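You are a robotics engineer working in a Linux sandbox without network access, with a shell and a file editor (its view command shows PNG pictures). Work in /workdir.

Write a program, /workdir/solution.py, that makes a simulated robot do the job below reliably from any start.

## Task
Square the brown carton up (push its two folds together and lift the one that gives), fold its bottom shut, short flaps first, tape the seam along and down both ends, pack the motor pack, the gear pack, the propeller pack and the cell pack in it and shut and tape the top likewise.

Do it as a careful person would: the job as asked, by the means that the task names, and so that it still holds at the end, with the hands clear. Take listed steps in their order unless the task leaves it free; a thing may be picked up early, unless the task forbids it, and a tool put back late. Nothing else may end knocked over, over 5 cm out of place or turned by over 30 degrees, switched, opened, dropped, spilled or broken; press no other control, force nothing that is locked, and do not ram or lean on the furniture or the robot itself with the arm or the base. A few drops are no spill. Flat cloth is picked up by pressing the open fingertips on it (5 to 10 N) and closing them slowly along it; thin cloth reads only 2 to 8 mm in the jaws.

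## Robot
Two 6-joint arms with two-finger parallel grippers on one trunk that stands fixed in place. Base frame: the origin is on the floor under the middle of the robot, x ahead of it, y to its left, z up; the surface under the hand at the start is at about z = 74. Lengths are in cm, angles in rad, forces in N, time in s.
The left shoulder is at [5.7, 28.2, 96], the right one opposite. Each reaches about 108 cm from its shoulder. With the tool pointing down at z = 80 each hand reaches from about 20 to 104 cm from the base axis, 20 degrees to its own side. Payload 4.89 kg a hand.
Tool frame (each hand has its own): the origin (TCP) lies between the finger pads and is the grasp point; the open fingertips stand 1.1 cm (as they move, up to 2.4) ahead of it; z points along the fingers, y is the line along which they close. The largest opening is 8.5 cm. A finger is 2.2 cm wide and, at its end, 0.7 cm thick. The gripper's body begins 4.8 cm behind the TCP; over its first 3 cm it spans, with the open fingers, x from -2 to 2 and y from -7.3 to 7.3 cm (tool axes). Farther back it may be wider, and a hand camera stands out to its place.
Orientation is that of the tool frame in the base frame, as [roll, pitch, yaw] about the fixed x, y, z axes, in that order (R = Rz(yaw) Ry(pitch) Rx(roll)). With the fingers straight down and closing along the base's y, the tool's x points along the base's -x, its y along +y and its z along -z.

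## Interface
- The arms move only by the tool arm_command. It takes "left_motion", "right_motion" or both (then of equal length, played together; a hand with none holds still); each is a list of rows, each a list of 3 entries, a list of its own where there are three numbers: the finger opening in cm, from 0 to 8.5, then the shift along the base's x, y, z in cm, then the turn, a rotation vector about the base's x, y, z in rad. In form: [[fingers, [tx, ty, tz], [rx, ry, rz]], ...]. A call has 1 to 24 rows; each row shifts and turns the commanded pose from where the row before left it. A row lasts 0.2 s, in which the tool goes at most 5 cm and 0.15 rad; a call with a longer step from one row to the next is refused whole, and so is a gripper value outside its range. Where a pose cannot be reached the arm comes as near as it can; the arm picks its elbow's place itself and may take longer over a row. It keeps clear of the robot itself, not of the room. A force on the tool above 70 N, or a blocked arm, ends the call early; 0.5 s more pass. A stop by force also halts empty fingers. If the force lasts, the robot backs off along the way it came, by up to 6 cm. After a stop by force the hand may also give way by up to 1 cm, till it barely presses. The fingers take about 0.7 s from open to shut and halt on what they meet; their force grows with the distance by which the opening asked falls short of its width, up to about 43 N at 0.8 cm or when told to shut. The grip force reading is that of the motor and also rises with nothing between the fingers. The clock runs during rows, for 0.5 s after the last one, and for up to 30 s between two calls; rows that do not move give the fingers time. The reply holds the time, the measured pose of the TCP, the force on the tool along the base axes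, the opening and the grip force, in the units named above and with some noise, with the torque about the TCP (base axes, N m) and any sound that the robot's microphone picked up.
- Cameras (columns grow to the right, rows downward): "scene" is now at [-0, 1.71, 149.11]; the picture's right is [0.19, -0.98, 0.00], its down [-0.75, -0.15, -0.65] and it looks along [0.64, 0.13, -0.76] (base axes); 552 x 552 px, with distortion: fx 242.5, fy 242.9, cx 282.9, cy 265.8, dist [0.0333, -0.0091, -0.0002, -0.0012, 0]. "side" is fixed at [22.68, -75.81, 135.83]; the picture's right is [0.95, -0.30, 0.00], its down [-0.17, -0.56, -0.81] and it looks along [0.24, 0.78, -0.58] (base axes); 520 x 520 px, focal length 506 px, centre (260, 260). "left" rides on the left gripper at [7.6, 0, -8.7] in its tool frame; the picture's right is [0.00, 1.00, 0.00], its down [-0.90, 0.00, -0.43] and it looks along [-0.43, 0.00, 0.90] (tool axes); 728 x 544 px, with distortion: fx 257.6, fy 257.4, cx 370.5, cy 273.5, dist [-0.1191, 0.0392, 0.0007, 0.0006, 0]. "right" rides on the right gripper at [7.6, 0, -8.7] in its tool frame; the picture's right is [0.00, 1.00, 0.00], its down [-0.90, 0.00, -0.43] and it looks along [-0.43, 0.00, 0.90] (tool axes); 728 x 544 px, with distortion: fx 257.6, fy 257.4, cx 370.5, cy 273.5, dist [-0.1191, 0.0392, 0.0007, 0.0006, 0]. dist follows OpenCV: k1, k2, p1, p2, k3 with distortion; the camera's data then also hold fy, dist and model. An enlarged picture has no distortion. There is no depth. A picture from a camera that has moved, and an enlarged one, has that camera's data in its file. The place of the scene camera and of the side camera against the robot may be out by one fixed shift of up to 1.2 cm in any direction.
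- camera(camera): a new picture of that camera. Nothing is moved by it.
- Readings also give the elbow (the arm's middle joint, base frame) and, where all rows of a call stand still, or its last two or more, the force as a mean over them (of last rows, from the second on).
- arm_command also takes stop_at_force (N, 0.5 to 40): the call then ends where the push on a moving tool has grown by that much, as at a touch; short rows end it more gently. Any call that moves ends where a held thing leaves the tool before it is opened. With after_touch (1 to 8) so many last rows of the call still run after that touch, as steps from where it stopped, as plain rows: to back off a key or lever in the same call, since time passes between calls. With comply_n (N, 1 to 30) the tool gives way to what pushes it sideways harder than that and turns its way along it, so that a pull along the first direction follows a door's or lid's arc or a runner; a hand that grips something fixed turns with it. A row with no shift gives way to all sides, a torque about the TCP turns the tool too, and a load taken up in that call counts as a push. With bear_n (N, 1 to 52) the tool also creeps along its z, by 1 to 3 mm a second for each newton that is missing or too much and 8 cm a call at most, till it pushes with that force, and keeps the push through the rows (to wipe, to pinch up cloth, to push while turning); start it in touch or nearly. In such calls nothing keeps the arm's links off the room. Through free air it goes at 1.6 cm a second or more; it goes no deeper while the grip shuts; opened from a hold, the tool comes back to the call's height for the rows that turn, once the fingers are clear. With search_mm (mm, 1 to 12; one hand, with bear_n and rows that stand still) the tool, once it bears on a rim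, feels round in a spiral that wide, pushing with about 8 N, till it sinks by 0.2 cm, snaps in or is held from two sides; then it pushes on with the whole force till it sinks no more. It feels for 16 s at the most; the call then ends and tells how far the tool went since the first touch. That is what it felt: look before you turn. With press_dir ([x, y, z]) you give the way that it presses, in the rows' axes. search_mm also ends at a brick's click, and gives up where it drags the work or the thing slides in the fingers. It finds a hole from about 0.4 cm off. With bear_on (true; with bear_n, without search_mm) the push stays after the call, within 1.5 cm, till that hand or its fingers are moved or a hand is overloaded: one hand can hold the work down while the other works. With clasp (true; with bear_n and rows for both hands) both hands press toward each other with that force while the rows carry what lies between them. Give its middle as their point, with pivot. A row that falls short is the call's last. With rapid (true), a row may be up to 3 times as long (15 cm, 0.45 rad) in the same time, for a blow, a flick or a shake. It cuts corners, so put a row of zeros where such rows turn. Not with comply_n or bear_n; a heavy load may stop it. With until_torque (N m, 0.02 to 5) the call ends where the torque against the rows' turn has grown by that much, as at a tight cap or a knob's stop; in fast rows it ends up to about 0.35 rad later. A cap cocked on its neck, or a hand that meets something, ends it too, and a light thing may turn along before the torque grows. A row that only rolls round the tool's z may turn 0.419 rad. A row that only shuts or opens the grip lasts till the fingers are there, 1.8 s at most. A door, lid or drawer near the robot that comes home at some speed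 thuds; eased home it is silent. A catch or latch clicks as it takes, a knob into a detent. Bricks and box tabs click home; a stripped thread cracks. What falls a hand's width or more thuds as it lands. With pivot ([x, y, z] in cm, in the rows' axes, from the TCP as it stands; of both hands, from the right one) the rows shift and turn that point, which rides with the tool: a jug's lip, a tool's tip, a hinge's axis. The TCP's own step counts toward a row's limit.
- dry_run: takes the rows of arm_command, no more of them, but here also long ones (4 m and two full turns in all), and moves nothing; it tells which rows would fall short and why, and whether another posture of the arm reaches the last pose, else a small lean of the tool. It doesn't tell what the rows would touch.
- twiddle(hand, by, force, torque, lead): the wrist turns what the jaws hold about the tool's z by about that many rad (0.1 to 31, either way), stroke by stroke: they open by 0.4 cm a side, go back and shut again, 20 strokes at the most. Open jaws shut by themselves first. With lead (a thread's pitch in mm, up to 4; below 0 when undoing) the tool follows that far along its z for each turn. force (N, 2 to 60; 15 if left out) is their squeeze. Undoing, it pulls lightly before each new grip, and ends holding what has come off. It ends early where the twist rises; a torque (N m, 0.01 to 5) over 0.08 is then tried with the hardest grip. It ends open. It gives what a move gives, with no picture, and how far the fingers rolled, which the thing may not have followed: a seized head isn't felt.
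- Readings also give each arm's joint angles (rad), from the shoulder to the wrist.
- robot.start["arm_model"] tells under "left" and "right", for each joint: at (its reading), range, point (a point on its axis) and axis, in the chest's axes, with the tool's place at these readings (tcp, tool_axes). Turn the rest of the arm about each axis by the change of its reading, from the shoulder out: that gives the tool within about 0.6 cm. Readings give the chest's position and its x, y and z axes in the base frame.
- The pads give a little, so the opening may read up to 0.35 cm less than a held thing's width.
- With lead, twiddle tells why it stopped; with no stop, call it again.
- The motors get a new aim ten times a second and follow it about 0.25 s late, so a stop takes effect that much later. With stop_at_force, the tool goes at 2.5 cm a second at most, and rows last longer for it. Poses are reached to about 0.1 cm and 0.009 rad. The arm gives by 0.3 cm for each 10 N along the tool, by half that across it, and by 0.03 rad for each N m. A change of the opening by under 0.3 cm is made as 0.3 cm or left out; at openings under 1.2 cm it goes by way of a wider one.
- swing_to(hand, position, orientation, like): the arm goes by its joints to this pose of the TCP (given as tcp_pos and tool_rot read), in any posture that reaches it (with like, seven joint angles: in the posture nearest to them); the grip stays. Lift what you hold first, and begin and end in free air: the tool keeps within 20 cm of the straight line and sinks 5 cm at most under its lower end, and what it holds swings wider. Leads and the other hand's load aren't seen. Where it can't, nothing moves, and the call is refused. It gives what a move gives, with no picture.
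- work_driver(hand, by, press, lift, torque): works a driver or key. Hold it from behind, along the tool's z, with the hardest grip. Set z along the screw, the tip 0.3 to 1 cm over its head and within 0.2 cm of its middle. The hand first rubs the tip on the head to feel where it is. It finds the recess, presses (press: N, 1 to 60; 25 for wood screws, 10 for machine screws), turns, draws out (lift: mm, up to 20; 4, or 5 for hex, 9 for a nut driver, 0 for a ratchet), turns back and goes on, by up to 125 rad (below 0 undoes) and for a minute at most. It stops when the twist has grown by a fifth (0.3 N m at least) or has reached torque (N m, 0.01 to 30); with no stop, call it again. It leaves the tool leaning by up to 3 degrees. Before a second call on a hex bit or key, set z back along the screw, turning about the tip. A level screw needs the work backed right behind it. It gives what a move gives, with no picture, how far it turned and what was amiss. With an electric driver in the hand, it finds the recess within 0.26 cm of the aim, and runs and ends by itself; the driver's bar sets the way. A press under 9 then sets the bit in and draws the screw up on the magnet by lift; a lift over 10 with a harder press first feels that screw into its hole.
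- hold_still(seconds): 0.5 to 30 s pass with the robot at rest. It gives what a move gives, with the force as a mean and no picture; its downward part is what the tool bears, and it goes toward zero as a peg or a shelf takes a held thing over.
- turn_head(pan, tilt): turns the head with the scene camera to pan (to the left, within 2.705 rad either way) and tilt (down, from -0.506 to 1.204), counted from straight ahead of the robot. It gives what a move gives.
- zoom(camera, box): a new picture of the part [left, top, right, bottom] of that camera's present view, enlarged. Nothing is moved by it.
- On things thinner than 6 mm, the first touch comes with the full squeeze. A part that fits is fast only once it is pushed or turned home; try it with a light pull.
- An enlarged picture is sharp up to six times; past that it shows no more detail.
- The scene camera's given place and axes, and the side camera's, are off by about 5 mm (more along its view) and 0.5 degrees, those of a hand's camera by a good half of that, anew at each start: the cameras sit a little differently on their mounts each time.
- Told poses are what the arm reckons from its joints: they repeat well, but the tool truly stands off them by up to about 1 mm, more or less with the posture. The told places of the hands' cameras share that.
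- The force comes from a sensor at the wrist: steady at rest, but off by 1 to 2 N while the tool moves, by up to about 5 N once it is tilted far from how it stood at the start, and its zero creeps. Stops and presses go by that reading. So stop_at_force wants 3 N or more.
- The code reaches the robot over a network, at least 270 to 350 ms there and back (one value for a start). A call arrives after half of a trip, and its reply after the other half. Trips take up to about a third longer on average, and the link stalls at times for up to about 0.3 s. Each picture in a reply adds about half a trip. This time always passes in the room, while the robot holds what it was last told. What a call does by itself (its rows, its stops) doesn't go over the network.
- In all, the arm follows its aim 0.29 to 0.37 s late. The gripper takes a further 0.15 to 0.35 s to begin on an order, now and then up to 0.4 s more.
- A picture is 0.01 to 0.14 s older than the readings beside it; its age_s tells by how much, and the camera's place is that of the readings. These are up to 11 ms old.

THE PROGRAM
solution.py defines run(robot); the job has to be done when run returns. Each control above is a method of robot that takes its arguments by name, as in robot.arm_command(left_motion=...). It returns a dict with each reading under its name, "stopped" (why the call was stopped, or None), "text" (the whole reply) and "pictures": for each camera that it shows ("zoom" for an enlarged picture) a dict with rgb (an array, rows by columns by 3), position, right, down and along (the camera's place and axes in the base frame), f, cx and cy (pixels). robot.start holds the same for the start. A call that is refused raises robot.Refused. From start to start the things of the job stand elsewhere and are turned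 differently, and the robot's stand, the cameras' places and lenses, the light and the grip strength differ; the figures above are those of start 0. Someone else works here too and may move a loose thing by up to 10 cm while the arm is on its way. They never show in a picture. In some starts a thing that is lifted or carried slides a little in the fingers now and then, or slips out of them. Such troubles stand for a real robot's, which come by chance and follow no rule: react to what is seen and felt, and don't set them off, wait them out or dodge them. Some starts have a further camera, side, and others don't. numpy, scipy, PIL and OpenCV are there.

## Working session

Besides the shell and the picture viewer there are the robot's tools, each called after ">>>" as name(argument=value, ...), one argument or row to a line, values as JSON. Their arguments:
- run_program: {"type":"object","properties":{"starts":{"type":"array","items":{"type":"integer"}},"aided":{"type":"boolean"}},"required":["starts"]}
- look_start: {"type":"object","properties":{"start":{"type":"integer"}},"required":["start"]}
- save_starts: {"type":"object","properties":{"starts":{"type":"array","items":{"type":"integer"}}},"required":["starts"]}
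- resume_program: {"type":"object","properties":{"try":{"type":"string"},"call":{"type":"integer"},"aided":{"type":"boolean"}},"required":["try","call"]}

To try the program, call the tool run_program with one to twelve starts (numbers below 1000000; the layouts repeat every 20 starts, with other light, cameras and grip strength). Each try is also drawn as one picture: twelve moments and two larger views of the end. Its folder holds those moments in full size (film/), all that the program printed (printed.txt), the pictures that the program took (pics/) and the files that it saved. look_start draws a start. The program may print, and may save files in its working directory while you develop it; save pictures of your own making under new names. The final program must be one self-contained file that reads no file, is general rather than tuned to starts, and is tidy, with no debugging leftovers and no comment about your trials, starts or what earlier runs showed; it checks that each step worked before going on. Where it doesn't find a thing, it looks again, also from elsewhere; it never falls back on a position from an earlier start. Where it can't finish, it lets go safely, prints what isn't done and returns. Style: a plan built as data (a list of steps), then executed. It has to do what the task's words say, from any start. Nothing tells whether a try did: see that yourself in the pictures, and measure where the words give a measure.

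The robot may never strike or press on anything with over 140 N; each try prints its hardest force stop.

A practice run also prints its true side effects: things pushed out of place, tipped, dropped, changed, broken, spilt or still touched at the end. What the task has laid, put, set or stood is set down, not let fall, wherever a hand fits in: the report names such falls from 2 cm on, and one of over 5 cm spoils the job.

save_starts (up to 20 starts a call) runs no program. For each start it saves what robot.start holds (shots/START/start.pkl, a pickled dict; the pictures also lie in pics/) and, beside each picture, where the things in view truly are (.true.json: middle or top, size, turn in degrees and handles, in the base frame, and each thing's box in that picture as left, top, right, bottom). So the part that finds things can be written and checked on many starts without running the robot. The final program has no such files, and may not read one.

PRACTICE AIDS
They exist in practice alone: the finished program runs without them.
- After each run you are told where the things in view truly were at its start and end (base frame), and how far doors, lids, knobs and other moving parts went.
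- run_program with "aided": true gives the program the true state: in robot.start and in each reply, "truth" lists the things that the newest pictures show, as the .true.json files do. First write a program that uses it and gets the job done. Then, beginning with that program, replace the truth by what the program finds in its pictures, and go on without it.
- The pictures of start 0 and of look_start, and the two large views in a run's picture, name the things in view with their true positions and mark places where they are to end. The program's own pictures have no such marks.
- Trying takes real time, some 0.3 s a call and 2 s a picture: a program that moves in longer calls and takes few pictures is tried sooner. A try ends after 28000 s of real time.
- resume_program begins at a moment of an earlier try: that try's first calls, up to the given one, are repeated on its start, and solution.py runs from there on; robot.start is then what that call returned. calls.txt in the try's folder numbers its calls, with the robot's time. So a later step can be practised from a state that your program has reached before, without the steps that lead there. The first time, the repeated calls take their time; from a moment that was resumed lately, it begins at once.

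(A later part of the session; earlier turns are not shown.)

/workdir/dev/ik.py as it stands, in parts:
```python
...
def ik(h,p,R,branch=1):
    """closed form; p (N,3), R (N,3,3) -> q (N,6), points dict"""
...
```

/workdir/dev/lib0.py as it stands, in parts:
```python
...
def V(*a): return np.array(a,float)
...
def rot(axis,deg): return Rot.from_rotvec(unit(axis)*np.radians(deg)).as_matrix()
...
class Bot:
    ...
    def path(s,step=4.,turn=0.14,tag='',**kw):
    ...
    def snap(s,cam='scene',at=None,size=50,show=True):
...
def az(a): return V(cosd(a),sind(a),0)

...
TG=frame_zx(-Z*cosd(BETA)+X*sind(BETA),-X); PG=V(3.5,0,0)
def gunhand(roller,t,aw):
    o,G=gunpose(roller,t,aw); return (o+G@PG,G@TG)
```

```bash
cd /workdir; ls; ls dev; cat dev/lib0.py; cat dev/ik.py
```

```text
dev
pics
runs
shots
solution.py
start0
cam.py
e1.py
e10.py
e11.py
e12.py
e13.py
e14.py
e15.py
e16.py
e17.py
e18.py
e19.py
e2.py
e20.py
e21.py
e22.py
e3.py
e4.py
e5.py
e6.py
e7.py
e8.py
e9.py
ik.py
kin.py
lib0.py
mont.py
t1.py
t2.py
topdown.py
import numpy as np, cv2
from scipy.spatial.transform import Rotation as Rot
from PIL import Image
np.set_printoptions(precision=2,suppress=True,linewidth=200)
H=('left','right')
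def V(*a): return np.array(a,float)
X,Y,Z=np.eye(3)
def unit(v): v=np.asarray(v,float); return v/np.linalg.norm(v)
def rot(axis,deg): return Rot.from_rotvec(unit(axis)*np.radians(deg)).as_matrix()
def frame(z,y):
    z=unit(z); y=np.asarray(y,float); y=unit(y-z*(y@z)); return np.column_stack([np.cross(y,z),y,z])
def frame_zx(z,x):
    z=unit(z); x=np.asarray(x,float); x=unit(x-z*(x@z)); return np.column_stack([x,np.cross(z,x),z])
class Bot:
    def __init__(s,robot):
        s.r=robot; s.last=robot.start; s.grip={h:min(8.5,max(0,robot.start[h+'_gripper_width'])) for h in H}
        s.cmd={h:s.pose(h) for h in H}; s.T={}; s.quiet=False
        s.note(robot.start)
    def note(s,r):
        for t in r.get('truth',[]) or []: s.T[t['name'].replace('brown carton ','')]=t
    def pose(s,h):
        return np.array(s.last[h+'_tcp_pos']), Rot.from_euler('xyz',s.last[h+'_tool_rot']).as_matrix()
    def force(s,h): return np.array(s.last[h+'_wrist_force'])
    def sync(s,h=None):
        for k in ([h] if h else H): s.cmd[k]=s.pose(k)
    def path(s,step=4.,turn=0.14,tag='',**kw):
        ways={h:kw.pop(h) for h in H if h in kw}
        n=max(len(w) for w in ways.values())
        seq={h:[] for h in ways}; cur={h:s.cmd[h] for h in ways}
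        for i in range(n):
            seg={}
            m=1
            for h,w in ways.items():
                e=w[min(i,len(w)-1)]
                p=cur[h][0] if e[0] is None else np.asarray(e[0],float)
                R=cur[h][1] if len(e)<2 or e[1] is None else e[1]
                if len(e)>2 and e[2] is not None: s.grip[h]=e[2]
                d=p-cur[h][0]; rv=Rot.from_matrix(R@cur[h][1].T).as_rotvec()
                m=max(m,int(np.ceil(max(np.linalg.norm(d)/step,np.linalg.norm(rv)/turn)-1e-6)))
                seg[h]=(d,rv,cur[h]); cur[h]=(p,R)
            for h,(d,rv,(p,R)) in seg.items(): seq[h]+=[(p+d*k/m,Rot.from_rotvec(rv*k/m).as_matrix()@R,s.grip[h]) for k in range(1,m+1)]
        N=len(next(iter(seq.values())))
        stopped=None; i=0
        while i<N:
            rows={}
            for h in ways:
                p,R=s.cmd[h]; rows[h]=[]
                for q,Q,g in seq[h][i:i+24]:
                    d=q-p; rv=Rot.from_matrix(Q@R.T).as_rotvec()
                    d*=min(1,4.99/max(1e-9,np.linalg.norm(d))); rv*=min(1,0.149/max(1e-9,np.linalg.norm(rv)))
                    rows[h].append([float(g),d.tolist(),rv.tolist()]); p,R=p+d,Rot.from_rotvec(rv).as_matrix()@R
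                s.cmd[h]=(p,R)
            s.last=s.r.arm_command(**{h+'_motion':rows[h] for h in rows},**kw)
            stopped=s.last['stopped']
            for line in s.last['text'].split('\n'):
                if 'sound' in line or 'hear' in line or 'microphone' in line: print('   ',line)
            if stopped or 'bear_n' in kw or 'comply_n' in kw:
                for h in ways: s.sync(h)
            if stopped and 'left the tool' in stopped:
                print('    (left the tool)',stopped[:20])
                i+=int(stopped.split()[3]); stopped=None; continue
            if stopped: break
            i+=24
        if not s.quiet:
            out=f'{s.last["clock"]:.0f}s {tag}'
            for h in ways:
                q,Q=s.pose(h); e=np.linalg.norm(q-cur[h][0]); er=Rot.from_matrix(cur[h][1]@Q.T).magnitude()
                out+=f' {h[0].upper()}{q} F{s.force(h)} w{s.last[h+"_gripper_width"]:.1f}'+(f' ERR {q-cur[h][0]} {er:.2f}' if e>0.3 or er>0.03 else '')
            if stopped: out+=' STOP '+str(stopped)[11:60]
            print(out)
        return stopped
    def go(s,h,p,R=None,grip=None,**kw): return s.path(**{h:[(p,R,grip)]},**kw)
    def by(s,h,d,**kw): return s.go(h,s.cmd[h][0]+np.asarray(d,float),**kw)
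    def set_grip(s,h,w): return s.path(**{h:[(None,None,w)]},tag='grip')
    def cam(s,cam):
        if cam=='scene':
            pan,tilt=s.last['head pan, tilt']
            if getattr(s,'sc',None) is None or s.sc[0]!=(pan,tilt):
                p=s.r.start.get('pictures',{})
                s.sc=((pan,tilt),p['scene'] if 'scene' in p and list(s.r.start['head pan, tilt'])==[pan,tilt] else s.r.camera(camera='scene')['pictures']['scene'])
            return s.sc[1]
        if cam=='side':
            if getattr(s,'sd',None) is None: s.sd=s.r.start.get('pictures',{}).get('side') or s.r.camera(camera='side')['pictures']['side']
            return s.sd
        p,R=s.pose(cam)
        return dict(position=p+R@CAM,right=R@Y,down=R@V(-0.903,0,-0.43),along=R@ALONG,f=257.,cx=364,cy=272,rgb=np.zeros((544,728)))
    def snap(s,cam='scene',at=None,size=50,show=True):
        if at is None: r=s.r.camera(camera=cam)
        else:
            c=s.cam(cam); h,w=c['rgb'].shape[:2]
            d=np.asarray(at)-c['position']; zc=d@c['along']; u=c['cx']+c['f']*(d@c['right'])/zc; v=c['cy']+c['f']*(d@c['down'])/zc; k=c['f']*size/2/zc
            r=s.r.zoom(camera=cam,box=[int(max(0,u-k)),int(max(0,v-k)),int(min(w-1,u+k)),int(min(h-1,v+k))])
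        s.T={}; s.note(r)
        if show and s.T:
            out='   T'
            for k in('brown carton','blue tape gun'):
                c=s.T.get(k)
                if c: out+=f" {k[:5]}{c['centre']} {c['yaw']:.0f} {c['tilt']}"
            out+=' '+' '.join(sorted(''.join(w[0] for w in k.split())+f"={t['now']:.0f}" for k,t in s.T.items() if 'now' in t))
            out+=''.join(' '+str(t) for k,t in s.T.items() if 'tape' in k and 'gun' not in k)
            print(out)
        return r
CAM=V(7.6,0,-8.7); ALONG=V(-0.43,0,0.903)
def look_pose(target,dirn,dist,right):
    a=unit(dirn); r=np.asarray(right,float); r=unit(r-a*(r@a)); d=np.cross(a,r)
    M=np.column_stack([r,d,a]); Mt=np.column_stack([V(0,1,0),V(-0.903,0,-0.43),ALONG])
    R=M@Mt.T
    U,_,Vt=np.linalg.svd(R); R=U@Vt
    return np.asarray(target)-a*dist-R@CAM,R

def gunpose(roller,t,aw):
    a=np.radians(aw); h=np.cos(a)*t+np.sin(a)*Z; gx=-h; gy=-np.sin(a)*t+np.cos(a)*Z
    G=np.column_stack([gx,gy,np.cross(gx,gy)]); return roller-G@V(23.55,-3.35,0),G
TZ=74.0
def tip(w): return -3.28+np.sqrt(5.7**2-(w/2-0.5)**2)
def sind(a): return np.sin(np.radians(a))
def cosd(a): return np.cos(np.radians(a))
def at(p,R,w,x=0.,y=0.): return (np.asarray(p)-R@V(x,y,tip(w)),R,w)
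def lean(out,deg):
    """fingers down, the hand leaning toward out, camera on that side"""
    return frame_zx(-Z*cosd(deg)-out*sind(deg),out)

def clasp(c,u,half,phi,w=6,gam=60):
    """poses of both hands on the end walls of a carton with middle c"""
    f=np.cross(u,Z); d=cosd(phi)*Z+sind(phi)*f; out={}
    for h,s in (('left',1),('right',-1)):
        o=s*u; R=frame_zx(-(o*cosd(gam)+d*sind(gam)),o)
        out[h]=at(c+o*half,R,w,-1.1)
    return out
def both(seq): return {h:[s[h] for s in seq] for h in H}
def az(a): return V(cosd(a),sind(a),0)

def square(b,O,ey):
    ex=np.cross(ey,Z); C=O+Z*8
    def P(y,z,x=0): return O+ey*y+Z*z+ex*x
    def L(y,z=0.2,t=0): return at(P(y,z),lean(ey,t),6,-1.1)
    wr=7.5
    def Rr(y,z=0.2,yaw=0,t=15):
        R=rot(Z,-yaw)@rot(ey,t)@lean(-ey,0)
        s=np.sign(R[:,1]@rot(Z,-yaw)@ex)
        return at(P(y,z,0.4),R,wr,-1.1,s*wr/2)
    b.path(left=[L(19.5,18),L(19.5,0.25)],right=[Rr(-19.5,18),Rr(-19.5,0.4)],step=5)
    b.path(left=[L(17.2,0.25)],right=[Rr(-17.2,0.4)],step=0.5)
    W=[(6,.8,0,0),(10,.65,0,0),(15,.5,0,0),(20,.35,0,0),(30,.2,0,0),(45,0,0,0),(55,0,5,0),(60,0,10,30),(65,0,15,60),(70,0,20,90),(80,0,28,90),(90,0,35,90),(98,0,43,90),(110,0,45,90)]
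    l=[];r=[]
    def yl(th): return 18.1-15*min(1,(1-cosd(th)))
    def corner(th,y0):
        drop=0.1+min(1,max(0,th-45)/45)*0.9
        return y0-21.2-0.5*sind(th)-15*cosd(th)+min(0,drop*cosd(th)/sind(th)),15*sind(th)-drop
    for th,pre,t,yaw in W:
        zc=0.25+2.2*sind(t)
        l.append(L(yl(th)-pre-zc*cosd(th)/sind(th)*(t>0),zc,t)); y,z=corner(th,yl(th)); r.append(Rr(y+pre,z,yaw))
    b.path(left=l[:5],right=r[:5],step=0.6)
    b.path(left=l[5:],right=r[5:],step=1.3)
    b.path(left=[L(yl(90)+3,2.5,45),L(yl(90)+10,9,40),L(yl(90)+22,18,10)],step=4)
    b.snap('scene',C)
    b.path(right=[Rr(*corner(a,y0),90) for a,y0 in ((118,4.5),(126,6),(134,8),(136,10.8))],step=1.5)
    b.snap('scene',C)
    b.path(right=[Rr(*corner(a,10.5),90) for a in np.linspace(132,96,12)]+[Rr(corner(96,10.5)[0]-1,16,90),Rr(-16,22,90)],step=1)
    b.snap('scene',C)

def flap_path(c,o,half,hz,angs,r,leans,w=0):
    """tip on the outer face of a flap hinged at c+o*half, height hz"""
    out=[]
    for a,t in zip(angs,leans):
        d=-o*sind(a)+Z*cosd(a); n=o*cosd(a)+Z*sind(a)
        out.append(at(V(c[0],c[1],hz)+o*half+d*r+n*0.25,lean(o,t),w,-1.1*np.clip((90-a+t)/20,-1,1)*0-1.1*(a+t<85)))
    return out

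BETA=15
TG=frame_zx(-Z*cosd(BETA)+X*sind(BETA),-X); PG=V(3.5,0,0)
def gunhand(roller,t,aw):
    o,G=gunpose(roller,t,aw); return (o+G@PG,G@TG)

LIM=np.array([[-2.967,-1.66,0.03,-1.15,-2.967,-3.054],[2.967,1.95,2.86,4.76,2.967,3.054]])
def dot(a,b): return (a*b).sum(-1)
def ik(h,p,R,branch=1):
    """closed form; p (N,3), R (N,3,3) -> q (N,6), points dict"""
    s=1 if h=='right' else -1; B=V(6,-42*s,96); z=R[...,2]
    W=p-24.2*z; d=W-B; rho=np.hypot(d[...,0],d[...,1])
    a1=np.arctan2(d[...,1],d[...,0])-s*np.arcsin(np.clip(13.4/rho,-1,1))
    r=np.stack([np.cos(a1),np.sin(a1),0*a1],-1); y=np.cross(Z,r); n=s*y
    a=s*branch*np.cross(z,n); sn=np.linalg.norm(a,axis=-1); a=a/sn[...,None]
    K=W-10*a; x,hz=dot(K-B,r),K[...,2]-96
    ce=(x*x+hz*hz-42.5**2-39.2**2)/(2*42.5*39.2); q4=np.arccos(np.clip(ce,-1,1))
    q2=np.arctan2(x,hz)-np.arctan2(39.2*np.sin(q4),42.5+39.2*np.cos(q4))
    q5=(q2+q4+np.arctan2(a[...,2],dot(a,r))+1.34)%(2*np.pi)-1.34
    q6=branch*np.arctan2(sn,dot(z,n))
    q7=s*np.arctan2(dot(np.cross(-a,R[...,0]),z),dot(-a,R[...,0]))
    E=B+42.5*(r*np.sin(q2)[...,None]+Z*np.cos(q2)[...,None])
    return np.stack([s*a1,q2,q4,q5,q6,q7],-1),dict(B=B,n=n,a=a,z=z,W=W,K=K,E=E,r=r)
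```

```bash
cd /workdir; for f in e12 e13 e16 e19 e21 e22; do echo "=== $f"; cat dev/$f.py 2>/dev/null; done; ls runs; nproc; free -g
```

```text
=== e12
def run(robot):
    b=Bot(robot); t=b.T['brown carton']; ey=az(t['yaw']+180)
    O=np.array(t['centre'])-7.5*ey; O[2]=TZ
    square(b,O,ey)
    t=b.T['brown carton']; ey=az(t['yaw']+180); c=np.array(t['centre']); c[2]=TZ+7.85
    b.path(**both([clasp(c+Z*12,ey,18,-40),clasp(c,ey,15,-45)]))
    b.path(**both([clasp(c,ey,11.2,-45)]),step=0.8)
    b.snap('scene',c)
    b.path(**both([clasp(c,ey,10.5,-45)]),step=0.2)
    b.snap('scene',c)
=== e13
def run(robot):
    b=Bot(robot); u0=az(98.5); c0=V(52.9,-15.8,TZ+7.85)
    for h in H: b.cmd[h]=clasp(c0,u0,10.5,-45)[h][:2]
    c1=V(50,-16,TZ+12.15)
    seq=[clasp(c0+Z*3,u0,10.5,-45)]
    for k in np.linspace(0,1,10): seq.append(clasp(c0+(c1-c0)*V(1,1,0)*k+Z*(6+3*sind(180*k)+1*k),az(98.5-48.5*k),10.5,-45+90*k))
    u=az(50); v=np.cross(Z,u)
    seq.append(clasp(c1+Z*0.1,u,10.5,45))
    b.path(**both(seq),step=1.5,turn=0.1)
    b.snap('scene',c1)
    b.path(**both([clasp(c1,u,11,45),clasp(c1,u,13,45)]),step=0.3)
    b.path(**both([clasp(c1+Z*3,u,16,30),clasp(c1+Z*12,u,16,0)]))
    b.snap('scene',c1)
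    print(b.T['brown carton'])
    c=c1; hz=TZ+12.15+4.2
    A=[-20,0,20,45,70,90]; Ls=[35,35,35,30,25,20]
    def fp(o,A,Ls,half=10.5,hz=hz,r=5.5):
        out=[]
        for a,t in zip(A,Ls):
            d=-o*sind(a)+Z*cosd(a); n=o*cosd(a)+Z*sind(a)
            out.append(at(V(c[0],c[1],hz)+o*half+d*r+n*0.2,lean(o,t),0,-1.1 if a+t<90 else 1.1))
        return out
    b.path(left=fp(u,A,Ls),right=fp(-u,A,Ls),step=1)
    b.snap('scene',c1)
    b.path(left=fp(u,[105,120,135],[15,12,10]),right=fp(-u,[105,120,135],[15,12,10]),step=0.5,stop_at_force=6)
    b.snap('scene',c1)
    b.path(left=[(b.cmd['left'][0]+Z*18+u*3,)],right=[(b.cmd['right'][0]+Z*18-u*3,)],step=1.5)
    b.snap('scene',c1)
=== e16
def run(robot):
    b=Bot(robot)
    u=az(49.7); v=np.cross(Z,u); c=V(50.25,-16.1,0); hz=TZ+12.15+4.55; C=c+Z*hz
    def fp(o,a,t,du,r,w,yaw=0,lift=0.2,fin=0):
        d=-o*sind(a)+Z*cosd(a); n=o*cosd(a)+Z*sind(a); R=rot(Z,yaw)@lean(o,t)
        return at(C+o*7.5+u*du+d*r+n*lift,R,w,-1.1 if a+t<90 else 1.1,fin*np.sign(R[:,1]@u)*(w/2+0.3))
    hold=lambda z:at(C+v*3+Z*z,lean(v,12),8.5,1.1)
    b.path(left=[hold(14),hold(4)],right=[(c+Z*112-v*12-u*8,),fp(-v,0,40,0,12,8.5,0,3)],step=4)
    b.path(left=[hold(-0.3)],right=[fp(-v,-20,40,0,6,8.5)],step=1.5)
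    b.snap('scene',C,40)
    b.path(right=[fp(-v,a,45,0,6,8.5) for a in (0,20,40,55)],step=0.8,stop_at_force=15)
    b.snap('scene',C,40)
    b.path(left=[hold(11),fp(v,0,40,-9,12,8.5,-27,3,-1)],step=3)
    b.path(right=[fp(-v,70,45,0,5,8.5),fp(-v,85,45,0,4,8.5)],step=0.8,stop_at_force=15)
    b.path(right=[fp(-v,85,45,3,4,4),fp(-v,85,45,6.5,4,0)],step=0.5)
    b.path(right=[fp(-v,90,45,6.5,4,0,0,-0.5)],step=0.2,stop_at_force=5)
    b.snap('scene',C,40)
    b.path(left=[fp(v,a,40,-9,5.6,8.5,-27,0.2,-1) for a in (-20,0,20,45,65,82)],step=1)
    b.path(left=[fp(v,90,40,-9,5.6,8.5,-27,-0.5,-1)],step=0.2,stop_at_force=6)
    b.path(right=[fp(-v,90,30,6.5,0,0,0,12)])
    b.snap('scene',C,40)
    r=b.snap('right'); print(b.T.get('blue tape gun'))
=== e19
def run(robot):
    b=Bot(robot)
    u=az(49.7); v=np.cross(Z,u); c=V(50.25,-16.1,0); hz=TZ+12.15+4.55; C=c+Z*hz
    def fp(o,a,t,du,r,w,yaw=0,lift=0.2,fin=0,x=None):
        d=-o*sind(a)+Z*cosd(a); n=o*cosd(a)+Z*sind(a); R=rot(Z,yaw)@lean(o,t)
        return at(C+o*7.5+u*du+d*r+n*lift,R,w,(-1.1 if a+t<90 else 1.1) if x is None else x,fin*np.sign(R[:,1]@u)*(w/2+0.3))
    hold=lambda z:at(C+v*3+Z*z,lean(v,12),8.5,1.1)
    r0=7.71
    def fold(o,du,w,yaw,fin,rend):
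        first=[fp(o,a,t,du,r0-d,w,yaw,0.2,fin,0) for a,d,t in ((0,-1,25),(0,0,25),(0,.35,25),(6,.35,25),(12,.35,25),(20,.3,27),(30,.25,30),(40,.2,35),(50,.1,40))]
        then=[fp(o,a,t,du,r,w,yaw,0.2,fin) for a,r,t in ((55,6.2,42),(70,(6.2+rend)/2,42),(85,rend,42),(90,rend,42))]
        return first,then
    f,t=fold(-v,6,4,0,0,4.5)
    b.path(right=[fp(-v,0,25,6,10,4,0,3,x=0),f[0]],step=2)
    b.path(right=f[1:],step=0.6)
    b.path(left=[hold(11),fp(v,0,25,-9,12,7,-30,0.2,-1,0)],step=3)
    b.path(right=t,step=0.8)
    b.by('right',V(0,0,-0.4))
    b.snap('scene',C,40)
    f,t=fold(v,-9,7,-30,-1,5.6)
    b.path(left=f[:1],step=2)
    b.path(left=f[1:]+t,step=0.7)
    b.by('left',V(0,0,-0.4))
    b.snap('scene',C,40)
    b.path(right=[fp(-v,90,30,6,0,4,0,12)])
    b.snap('scene',C,40)
    b.go('right',V(62,-52,100),lean(-X,0),5)
    r=b.snap('right'); print(b.T.get('blue tape gun'))
    print(b.T['brown carton'] if 'brown carton' in b.T else b.T.keys())
=== e21
def run(robot):
    b=Bot(robot)
    g0=V(63.05,-58.2,76.9); G=rot(Z,3.2); R=G@TG; p=g0+G@PG
    b.path(right=[(p-R[:,2]*12,R,5)])
    b.path(right=[(p,R,5)],step=2); b.set_grip('right',0)
    b.path(right=[(p+Z*3,),(p+Z*30,)],step=3)
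    u=az(50.9); v=np.cross(Z,u); C=V(50.85,-16.6,90.9); t=-u
    P=lambda s,z,aw:gunhand(C+u*s+Z*z,t,aw)
    b.path(right=[P(16,14,85)]); b.snap('scene',C+Z*10,60)
    b.path(right=[P(14,-5.5,95)],step=3)
    b.snap('scene',C+Z*5,50)
=== e22
def run(robot):
    b=Bot(robot); b.grip['right']=0
    u=az(50.9); v=np.cross(Z,u); C=V(50.85,-16.6,90.9); t=-u
    P=lambda s,z,aw,dv=0:gunhand(C+u*s+Z*z+v*dv,t,aw)
    b.path(right=[P(16,2,60,-18),P(15,-3,90,-10),P(14,-5.5,95)])
    b.snap('scene',C+Z*5,50); print(b.T.get('blue tape gun'))
    r=robot.hold_still(seconds=0.6); f0=np.array(r['right_wrist_force'])
    for s in (12.4,12.1,11.9,11.7,11.5):
        b.quiet=True; b.path(right=[P(s,-5.5,95)],step=0.5); r=robot.hold_still(seconds=0.5); d=r['right_wrist_force']-f0; print(s,np.array([d@u,d@v,d[2]]),r['left_wrist_force'])
        if d@u>4: break
    b.snap('scene',C+Z*5,50); print(r['text'][-300:])
002_start0
003_start17
004_start17
005_start17
006_start17
007_start17
008_start17
009_start17
010_start17
011_start17
012_start17
013_start17
014_start17
015_start17
016_start17
017_start17
018_start17
019_start10
020_start10
021_start10
022_start10
023_start10
024_start10
025_start10
026_start10
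027_start10
028_start10
029_start10
2
               total        used        free      shared  buff/cache   available
Mem:               3           0           3           0           0           3
Swap:              0           0           0
```

```bash
cd /workdir; ls runs/028_start10 runs/028_start10/pics runs/029_start10 runs/029_start10/pics pics start0/pics; tail -8 runs/028_start10/calls.txt | cut -c1-200; cat runs/029_start10/printed.txt
```

```text
pics:
all0.png
all1.png
m.png

runs/028_start10:
calls.txt
film
film.png
pics
printed.txt
solution.py

runs/028_start10/pics:
065_right.json
065_right.png
073_scene.json
073_scene.png
074_zoom.json
074_zoom.png
076_zoom.json
076_zoom.png

runs/029_start10:
calls.txt
film
film.png
pics
printed.txt
solution.py

runs/029_start10/pics:
074_scene.json
074_scene.png
075_zoom.json
075_zoom.png
089_zoom.json
089_zoom.png

start0/pics:
000_left.json
000_left.png
000_right.json
000_right.png
000_scene.json
000_scene.png
000_side.json
000_side.png
47 106.6 s arm_command
48 108.3 s arm_command
49 111.3 s arm_command
50 115.1 s arm_command
51 115.4 s camera
52 115.9 s zoom
53 118.4 s arm_command
54 118.7 s zoom
    heard: thud
    (left the tool) stopped in row 5 (ri
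116s  R[ 70.09 -23.   111.55] F[-0.6  2.2  0.6] w0.0 ERR [  7.2  -21.21   6.47] 0.62
   T brown[45.1, -11.5, 86.1] -129 90 bbf=88 btf=6 bw=92 fbf=87 ftf=2 lbf=90 lw=88 rbf=90 rtf=-0 rw=88
None
12.4 [ 0.41 -0.18  0.2 ] [0.2, 1.3, 7.7]
12.1 [ 0.87  0.19 -0.3 ] [-0.1, 1.2, 7.4]
11.9 [0.5  0.02 0.2 ] [-0.1, 1.5, 7.6]
11.7 [ 0.65  0.15 -0.3 ] [-0.3, 1.1, 7.8]
11.5 [0.65 0.15 0.2 ] [-0.2, 1.3, 7.6]
   T brown[45.1, -11.5, 86.1] -129 90 bbf=88 btf=6 bw=92 fbf=87 ftf=2 lbf=90 lw=88 rbf=90 rtf=-0 rw=88
right_gripper_width: 0.0
right_gripper_force: 24.8
right_joint angles: [-0.168, 0.976, 0.0, 0.379, 0.168, 0.963, -0.332]
right_elbow: [40.82, -47.21, 119.8]
chest position: [-0.01, 0.0, 96.0]
chest axes: [[1.0, 0.0, 0.0001], [0.0, 1.0, -0.0001], [-0.0001, 0.0001, 1.0]]
head pan, tilt: [0.134, 0.911]
```

View /workdir/start0/pics/000_scene.png

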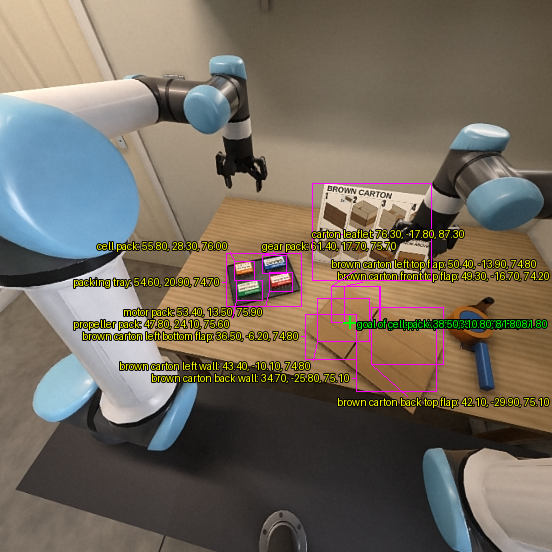

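```bash
cd /workdir; ls runs/00[2-9]*/pics runs/01[0-8]*/pics | head -150 | tr '\n' ' '; cat dev/mont.py
```

```text
runs/002_start0/pics: 000_left.json 000_left.png 000_right.json 000_right.png 000_scene.json 000_scene.png 000_side.json 000_side.png 001_zoom.json 001_zoom.png 002_zoom.json 002_zoom.png 003_zoom.json 003_zoom.png 004_zoom.json 004_zoom.png  runs/003_start17/pics: 000_left.json 000_left.png 000_right.json 000_right.png 000_scene.json 000_scene.png 000_side.json 000_side.png 003_zoom.json 003_zoom.png 006_right.json 006_right.png 007_zoom.json 007_zoom.png 011_zoom.json 011_zoom.png 015_zoom.json 015_zoom.png 019_zoom.json 019_zoom.png  runs/004_start17/pics: 000_left.json 000_left.png 000_right.json 000_right.png 000_scene.json 000_scene.png 000_side.json 000_side.png 014_zoom.json 014_zoom.png 018_zoom.json 018_zoom.png 020_zoom.json 020_zoom.png 022_zoom.json 022_zoom.png 025_zoom.json 025_zoom.png 027_zoom.json 027_zoom.png  runs/005_start17/pics: 000_left.json 000_left.png 000_right.json 000_right.png 000_scene.json 000_scene.png 000_side.json 000_side.png 006_zoom.json 006_zoom.png 008_zoom.json 008_zoom.png 011_zoom.json 011_zoom.png 013_zoom.json 013_zoom.png 015_zoom.json 015_zoom.png 017_zoom.json 017_zoom.png 020_zoom.json 020_zoom.png 022_zoom.json 022_zoom.png 024_zoom.json 024_zoom.png 027_zoom.json 027_zoom.png 029_zoom.json 029_zoom.png 031_zoom.json 031_zoom.png  runs/006_start17/pics: 000_left.json 000_left.png 000_right.json 000_right.png 000_scene.json 000_scene.png 000_side.json 000_side.png 008_zoom.json 008_zoom.png 010_zoom.json 010_zoom.png 012_zoom.json 012_zoom.png 015_zoom.json 015_zoom.png 017_zoom.json 017_zoom.png 020_zoom.json 020_zoom.png 022_zoom.json 022_zoom.png 026_zoom.json 026_zoom.png 029_zoom.json 029_zoom.png 031_zoom.json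 031_zoom.png 034_zoom.json 034_zoom.png  runs/007_start17/pics: 000_left.json 000_left.png 000_right.json 000_right.png 000_scene.json 000_scene.png 000_side.json 000_side.png 008_zoom.json 008_zoom.png 010_zoom.json 010_zoom.png 014_zoom.json 014_zoom.png 019_zoom.json 019_zoom.png 021_zoom.json 021_zoom.png 024_zoom.json 024_zoom.png  import sys
from PIL import Image, ImageDraw
def mont(files,out,cols=2,w=None):
    ims=[Image.open(f).convert('RGB') for f in files]
    if w: ims=[i.resize((w,int(i.height*w/i.width)),Image.LANCZOS) for i in ims]
    W=max(i.width for i in ims); H=max(i.height for i in ims)
    rows=(len(ims)+cols-1)//cols
    m=Image.new('RGB',(W*cols,H*rows))
    for k,(i,f) in enumerate(zip(ims,files)):
        ImageDraw.Draw(i).text((3,3),f.split('/')[-1],fill=(255,255,0))
        m.paste(i,((k%cols)*W,(k//cols)*H))
    m.save(out)
if __name__=='__main__':
    mont(sys.argv[3:],'/workdir/pics/m.png',int(sys.argv[1]),int(sys.argv[2]) or None)
```

View /workdir/runs/028_start10/film.png

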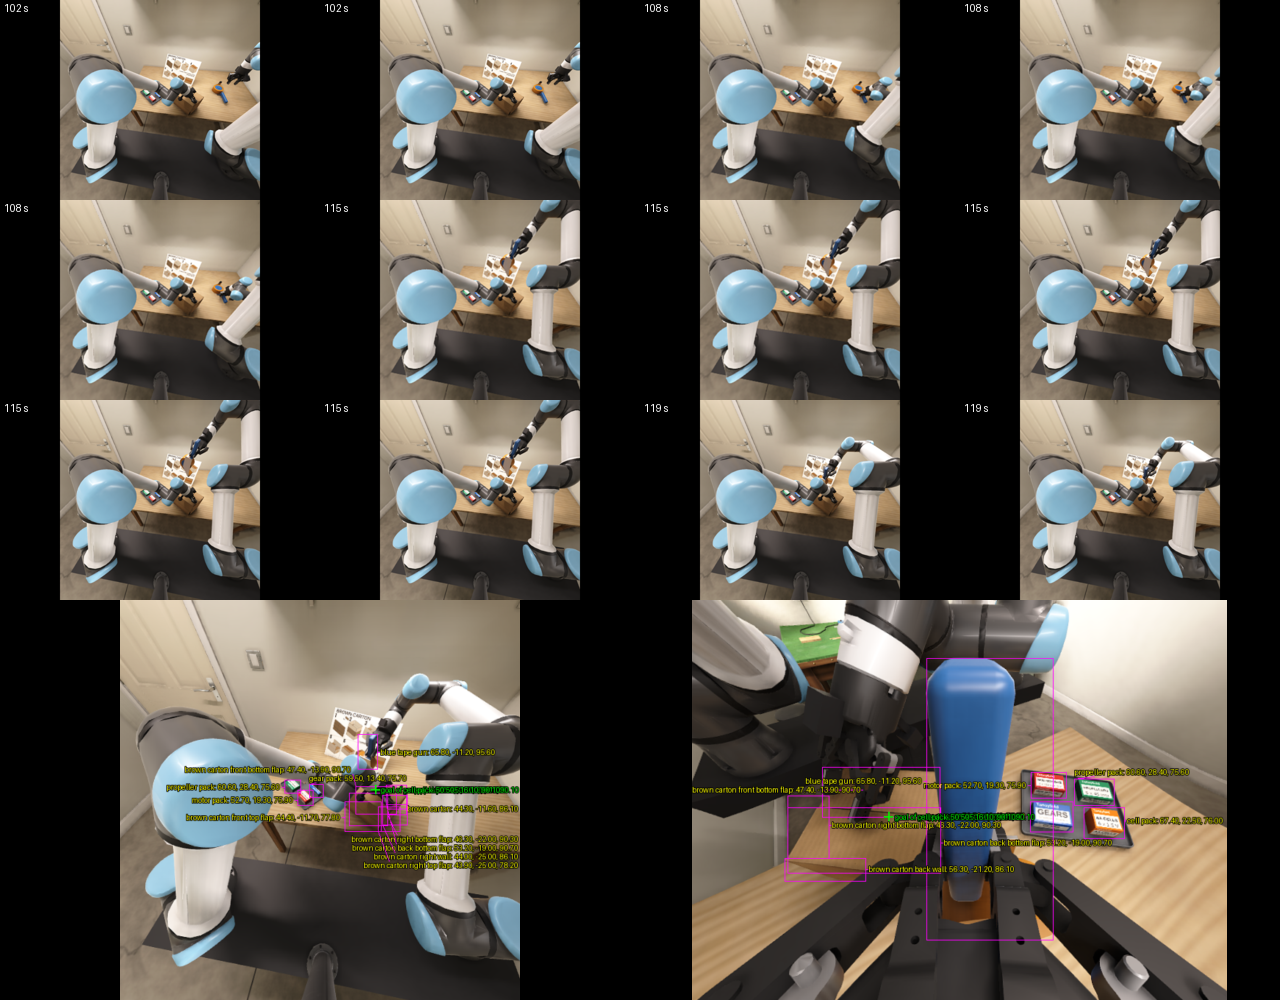

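```bash
cd /workdir; python3 dev/mont.py 2 640 runs/002_start0/pics/00[1-4]_zoom.png
```

```text
(no output)
```

View /workdir/pics/m.png

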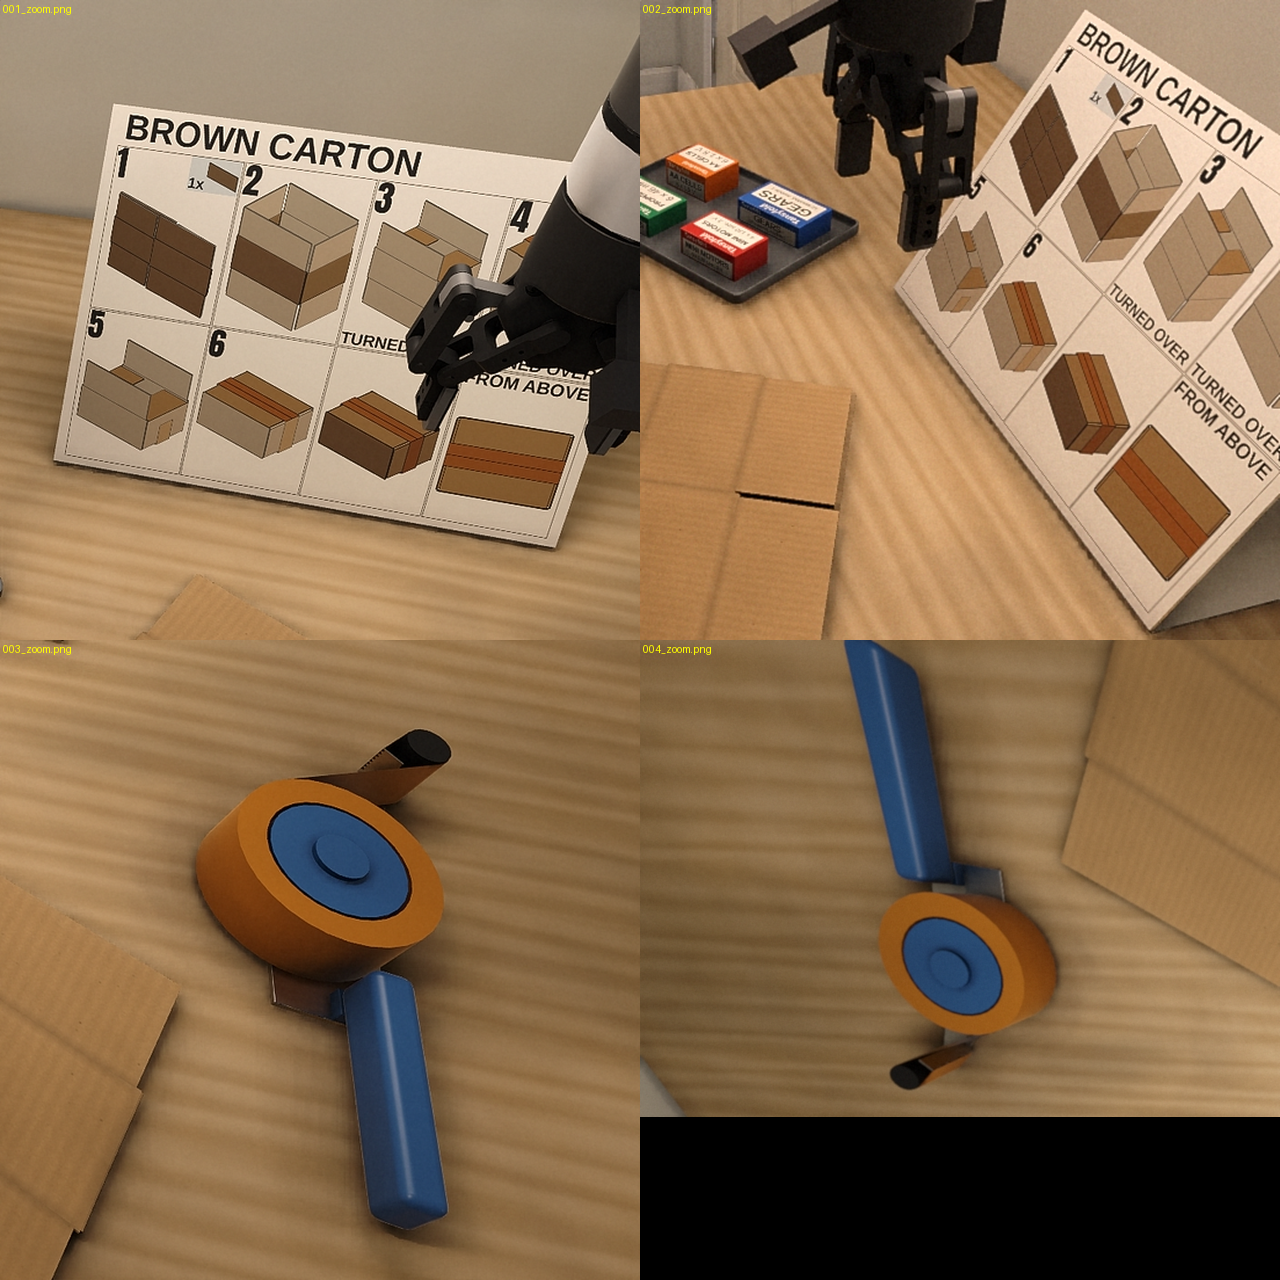

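```bash
cd /workdir/dev; cat > t3.py <<'E'
exec(open('lib0.py').read()); exec(open('ik.py').read())
u=az(50.9); v=np.cross(Z,u); C=V(50.85,-16.6,90.9); t=-u
P=lambda s,z,aw,dv=0:gunhand(C+u*s+Z*z+v*dv,t,aw)
def chk(h,ways):
    for a,b in zip(ways,ways[1:]):
        k=np.linspace(0,1,12); rv=Rot.from_matrix(b[1]@a[1].T).as_rotvec()
        p=a[0]+np.outer(k,b[0]-a[0]); R=Rot.from_rotvec(np.outer(k,rv)).as_matrix()@a[1]
        q,pt=ik(h,p,R); print(b[0],'q',q[-1],'elbow',q[:,2].min().round(2),q[:,2].max().round(2),'q6',q[:,4].min().round(2))
g0=V(63.05,-58.2,76.9); G=rot(Z,3.2); R=G@TG; p=g0+G@PG
chk('right',[(p+Z*30,R),P(5,4,60,-20),P(8,4,65,0),P(13,2.5,80),P(13,-2,92),P(13,-5,95),P(12,-5,95),P(12,0,95),P(10.9,1.2,90),P(6,1.2,70),P(-10.9,1.2,60),P(-12,0,40),P(-12,-5,35),P(-12,-5,60)])
E
python3 t3.py
```

```text
[ 65.03 -30.86 113.94] q [-0.26  0.89  0.53  0.11  1.03 -0.4 ] elbow 0.53 1.65 q6 1.03
[ 52.47 -14.61 114.49] q [-0.04  0.5   1.17  0.41  0.85 -0.23] elbow 0.53 1.17 q6 0.85
[ 58.93  -6.65 113.73] q [0.09 0.76 0.76 0.31 0.79 0.09] elbow 0.76 1.17 q6 0.79
[ 61.6   -3.37 108.82] q [0.14 0.92 0.59 0.31 0.79 0.3 ] elbow 0.59 0.76 q6 0.79
[ 62.26  -2.57 105.58] q [0.15 0.96 0.59 0.35 0.79 0.36] elbow 0.59 0.59 q6 0.79
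[ 61.62  -3.34 105.58] q [0.14 0.93 0.65 0.37 0.8  0.35] elbow 0.59 0.65 q6 0.79
[ 61.62  -3.34 110.58] q [0.14 0.94 0.49 0.23 0.8  0.35] elbow 0.49 0.65 q6 0.8
[ 59.84  -5.54 112.15] q [0.11 0.83 0.67 0.29 0.81 0.26] elbow 0.49 0.67 q6 0.8
[ 52.29 -14.82 112.09] q [-0.04  0.51  1.21  0.47  0.87 -0.15] elbow 0.67 1.21 q6 0.81
[ 39.48 -30.59 111.14] q [-0.39  0.19  1.67  0.54  1.15 -0.44] elbow 1.21 1.67 q6 0.87
[ 34.95 -36.16 106.35] q [-0.58  0.17  1.87  0.64  1.27 -0.84] elbow 1.67 1.87 q6 1.15
[ 34.14 -37.17 100.14] q [-0.61  0.25  1.97  0.8   1.29 -0.93] elbow 1.87 1.97 q6 1.27
[ 38.79 -31.44 104.94] q [-0.41  0.24  1.79  0.7   1.18 -0.44] elbow 1.79 1.97 q6 1.18
```

```bash
cd /workdir/dev; cat > e23.py <<'E'
def run(robot):
    b=Bot(robot); b.grip['right']=0
    u=az(50.9); v=np.cross(Z,u); C=V(50.85,-16.6,90.9); t=-u
    P=lambda s,z,aw,dv=0:gunhand(C+u*s+Z*z+v*dv,t,aw)
    b.path(right=[P(5,4,60,-20),P(8,4,65,0),P(13,2.5,80),P(13.3,-2,92),P(13.3,-5,95)],step=3,turn=0.1)
    b.snap('scene',C+Z*5,50); print(b.T.get('blue tape gun'))
    r=robot.hold_still(seconds=0.6); f0=np.array(r['right_wrist_force'])
    for s in (12.4,12.1,11.9,11.7,11.5):
        b.quiet=True; b.path(right=[P(s,-5,95)],step=0.5); r=robot.hold_still(seconds=0.5); d=r['right_wrist_force']-f0; print(s,np.array([d@u,d@v,d[2]]),r['left_wrist_force'])
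        if d@u>3: break
    b.snap('scene',C+Z*5,50); b.snap('left'); b.snap('right'); print(r['text'][-900:])
E
cat lib0.py e23.py > ../solution.py
```

```text
(no output)
```

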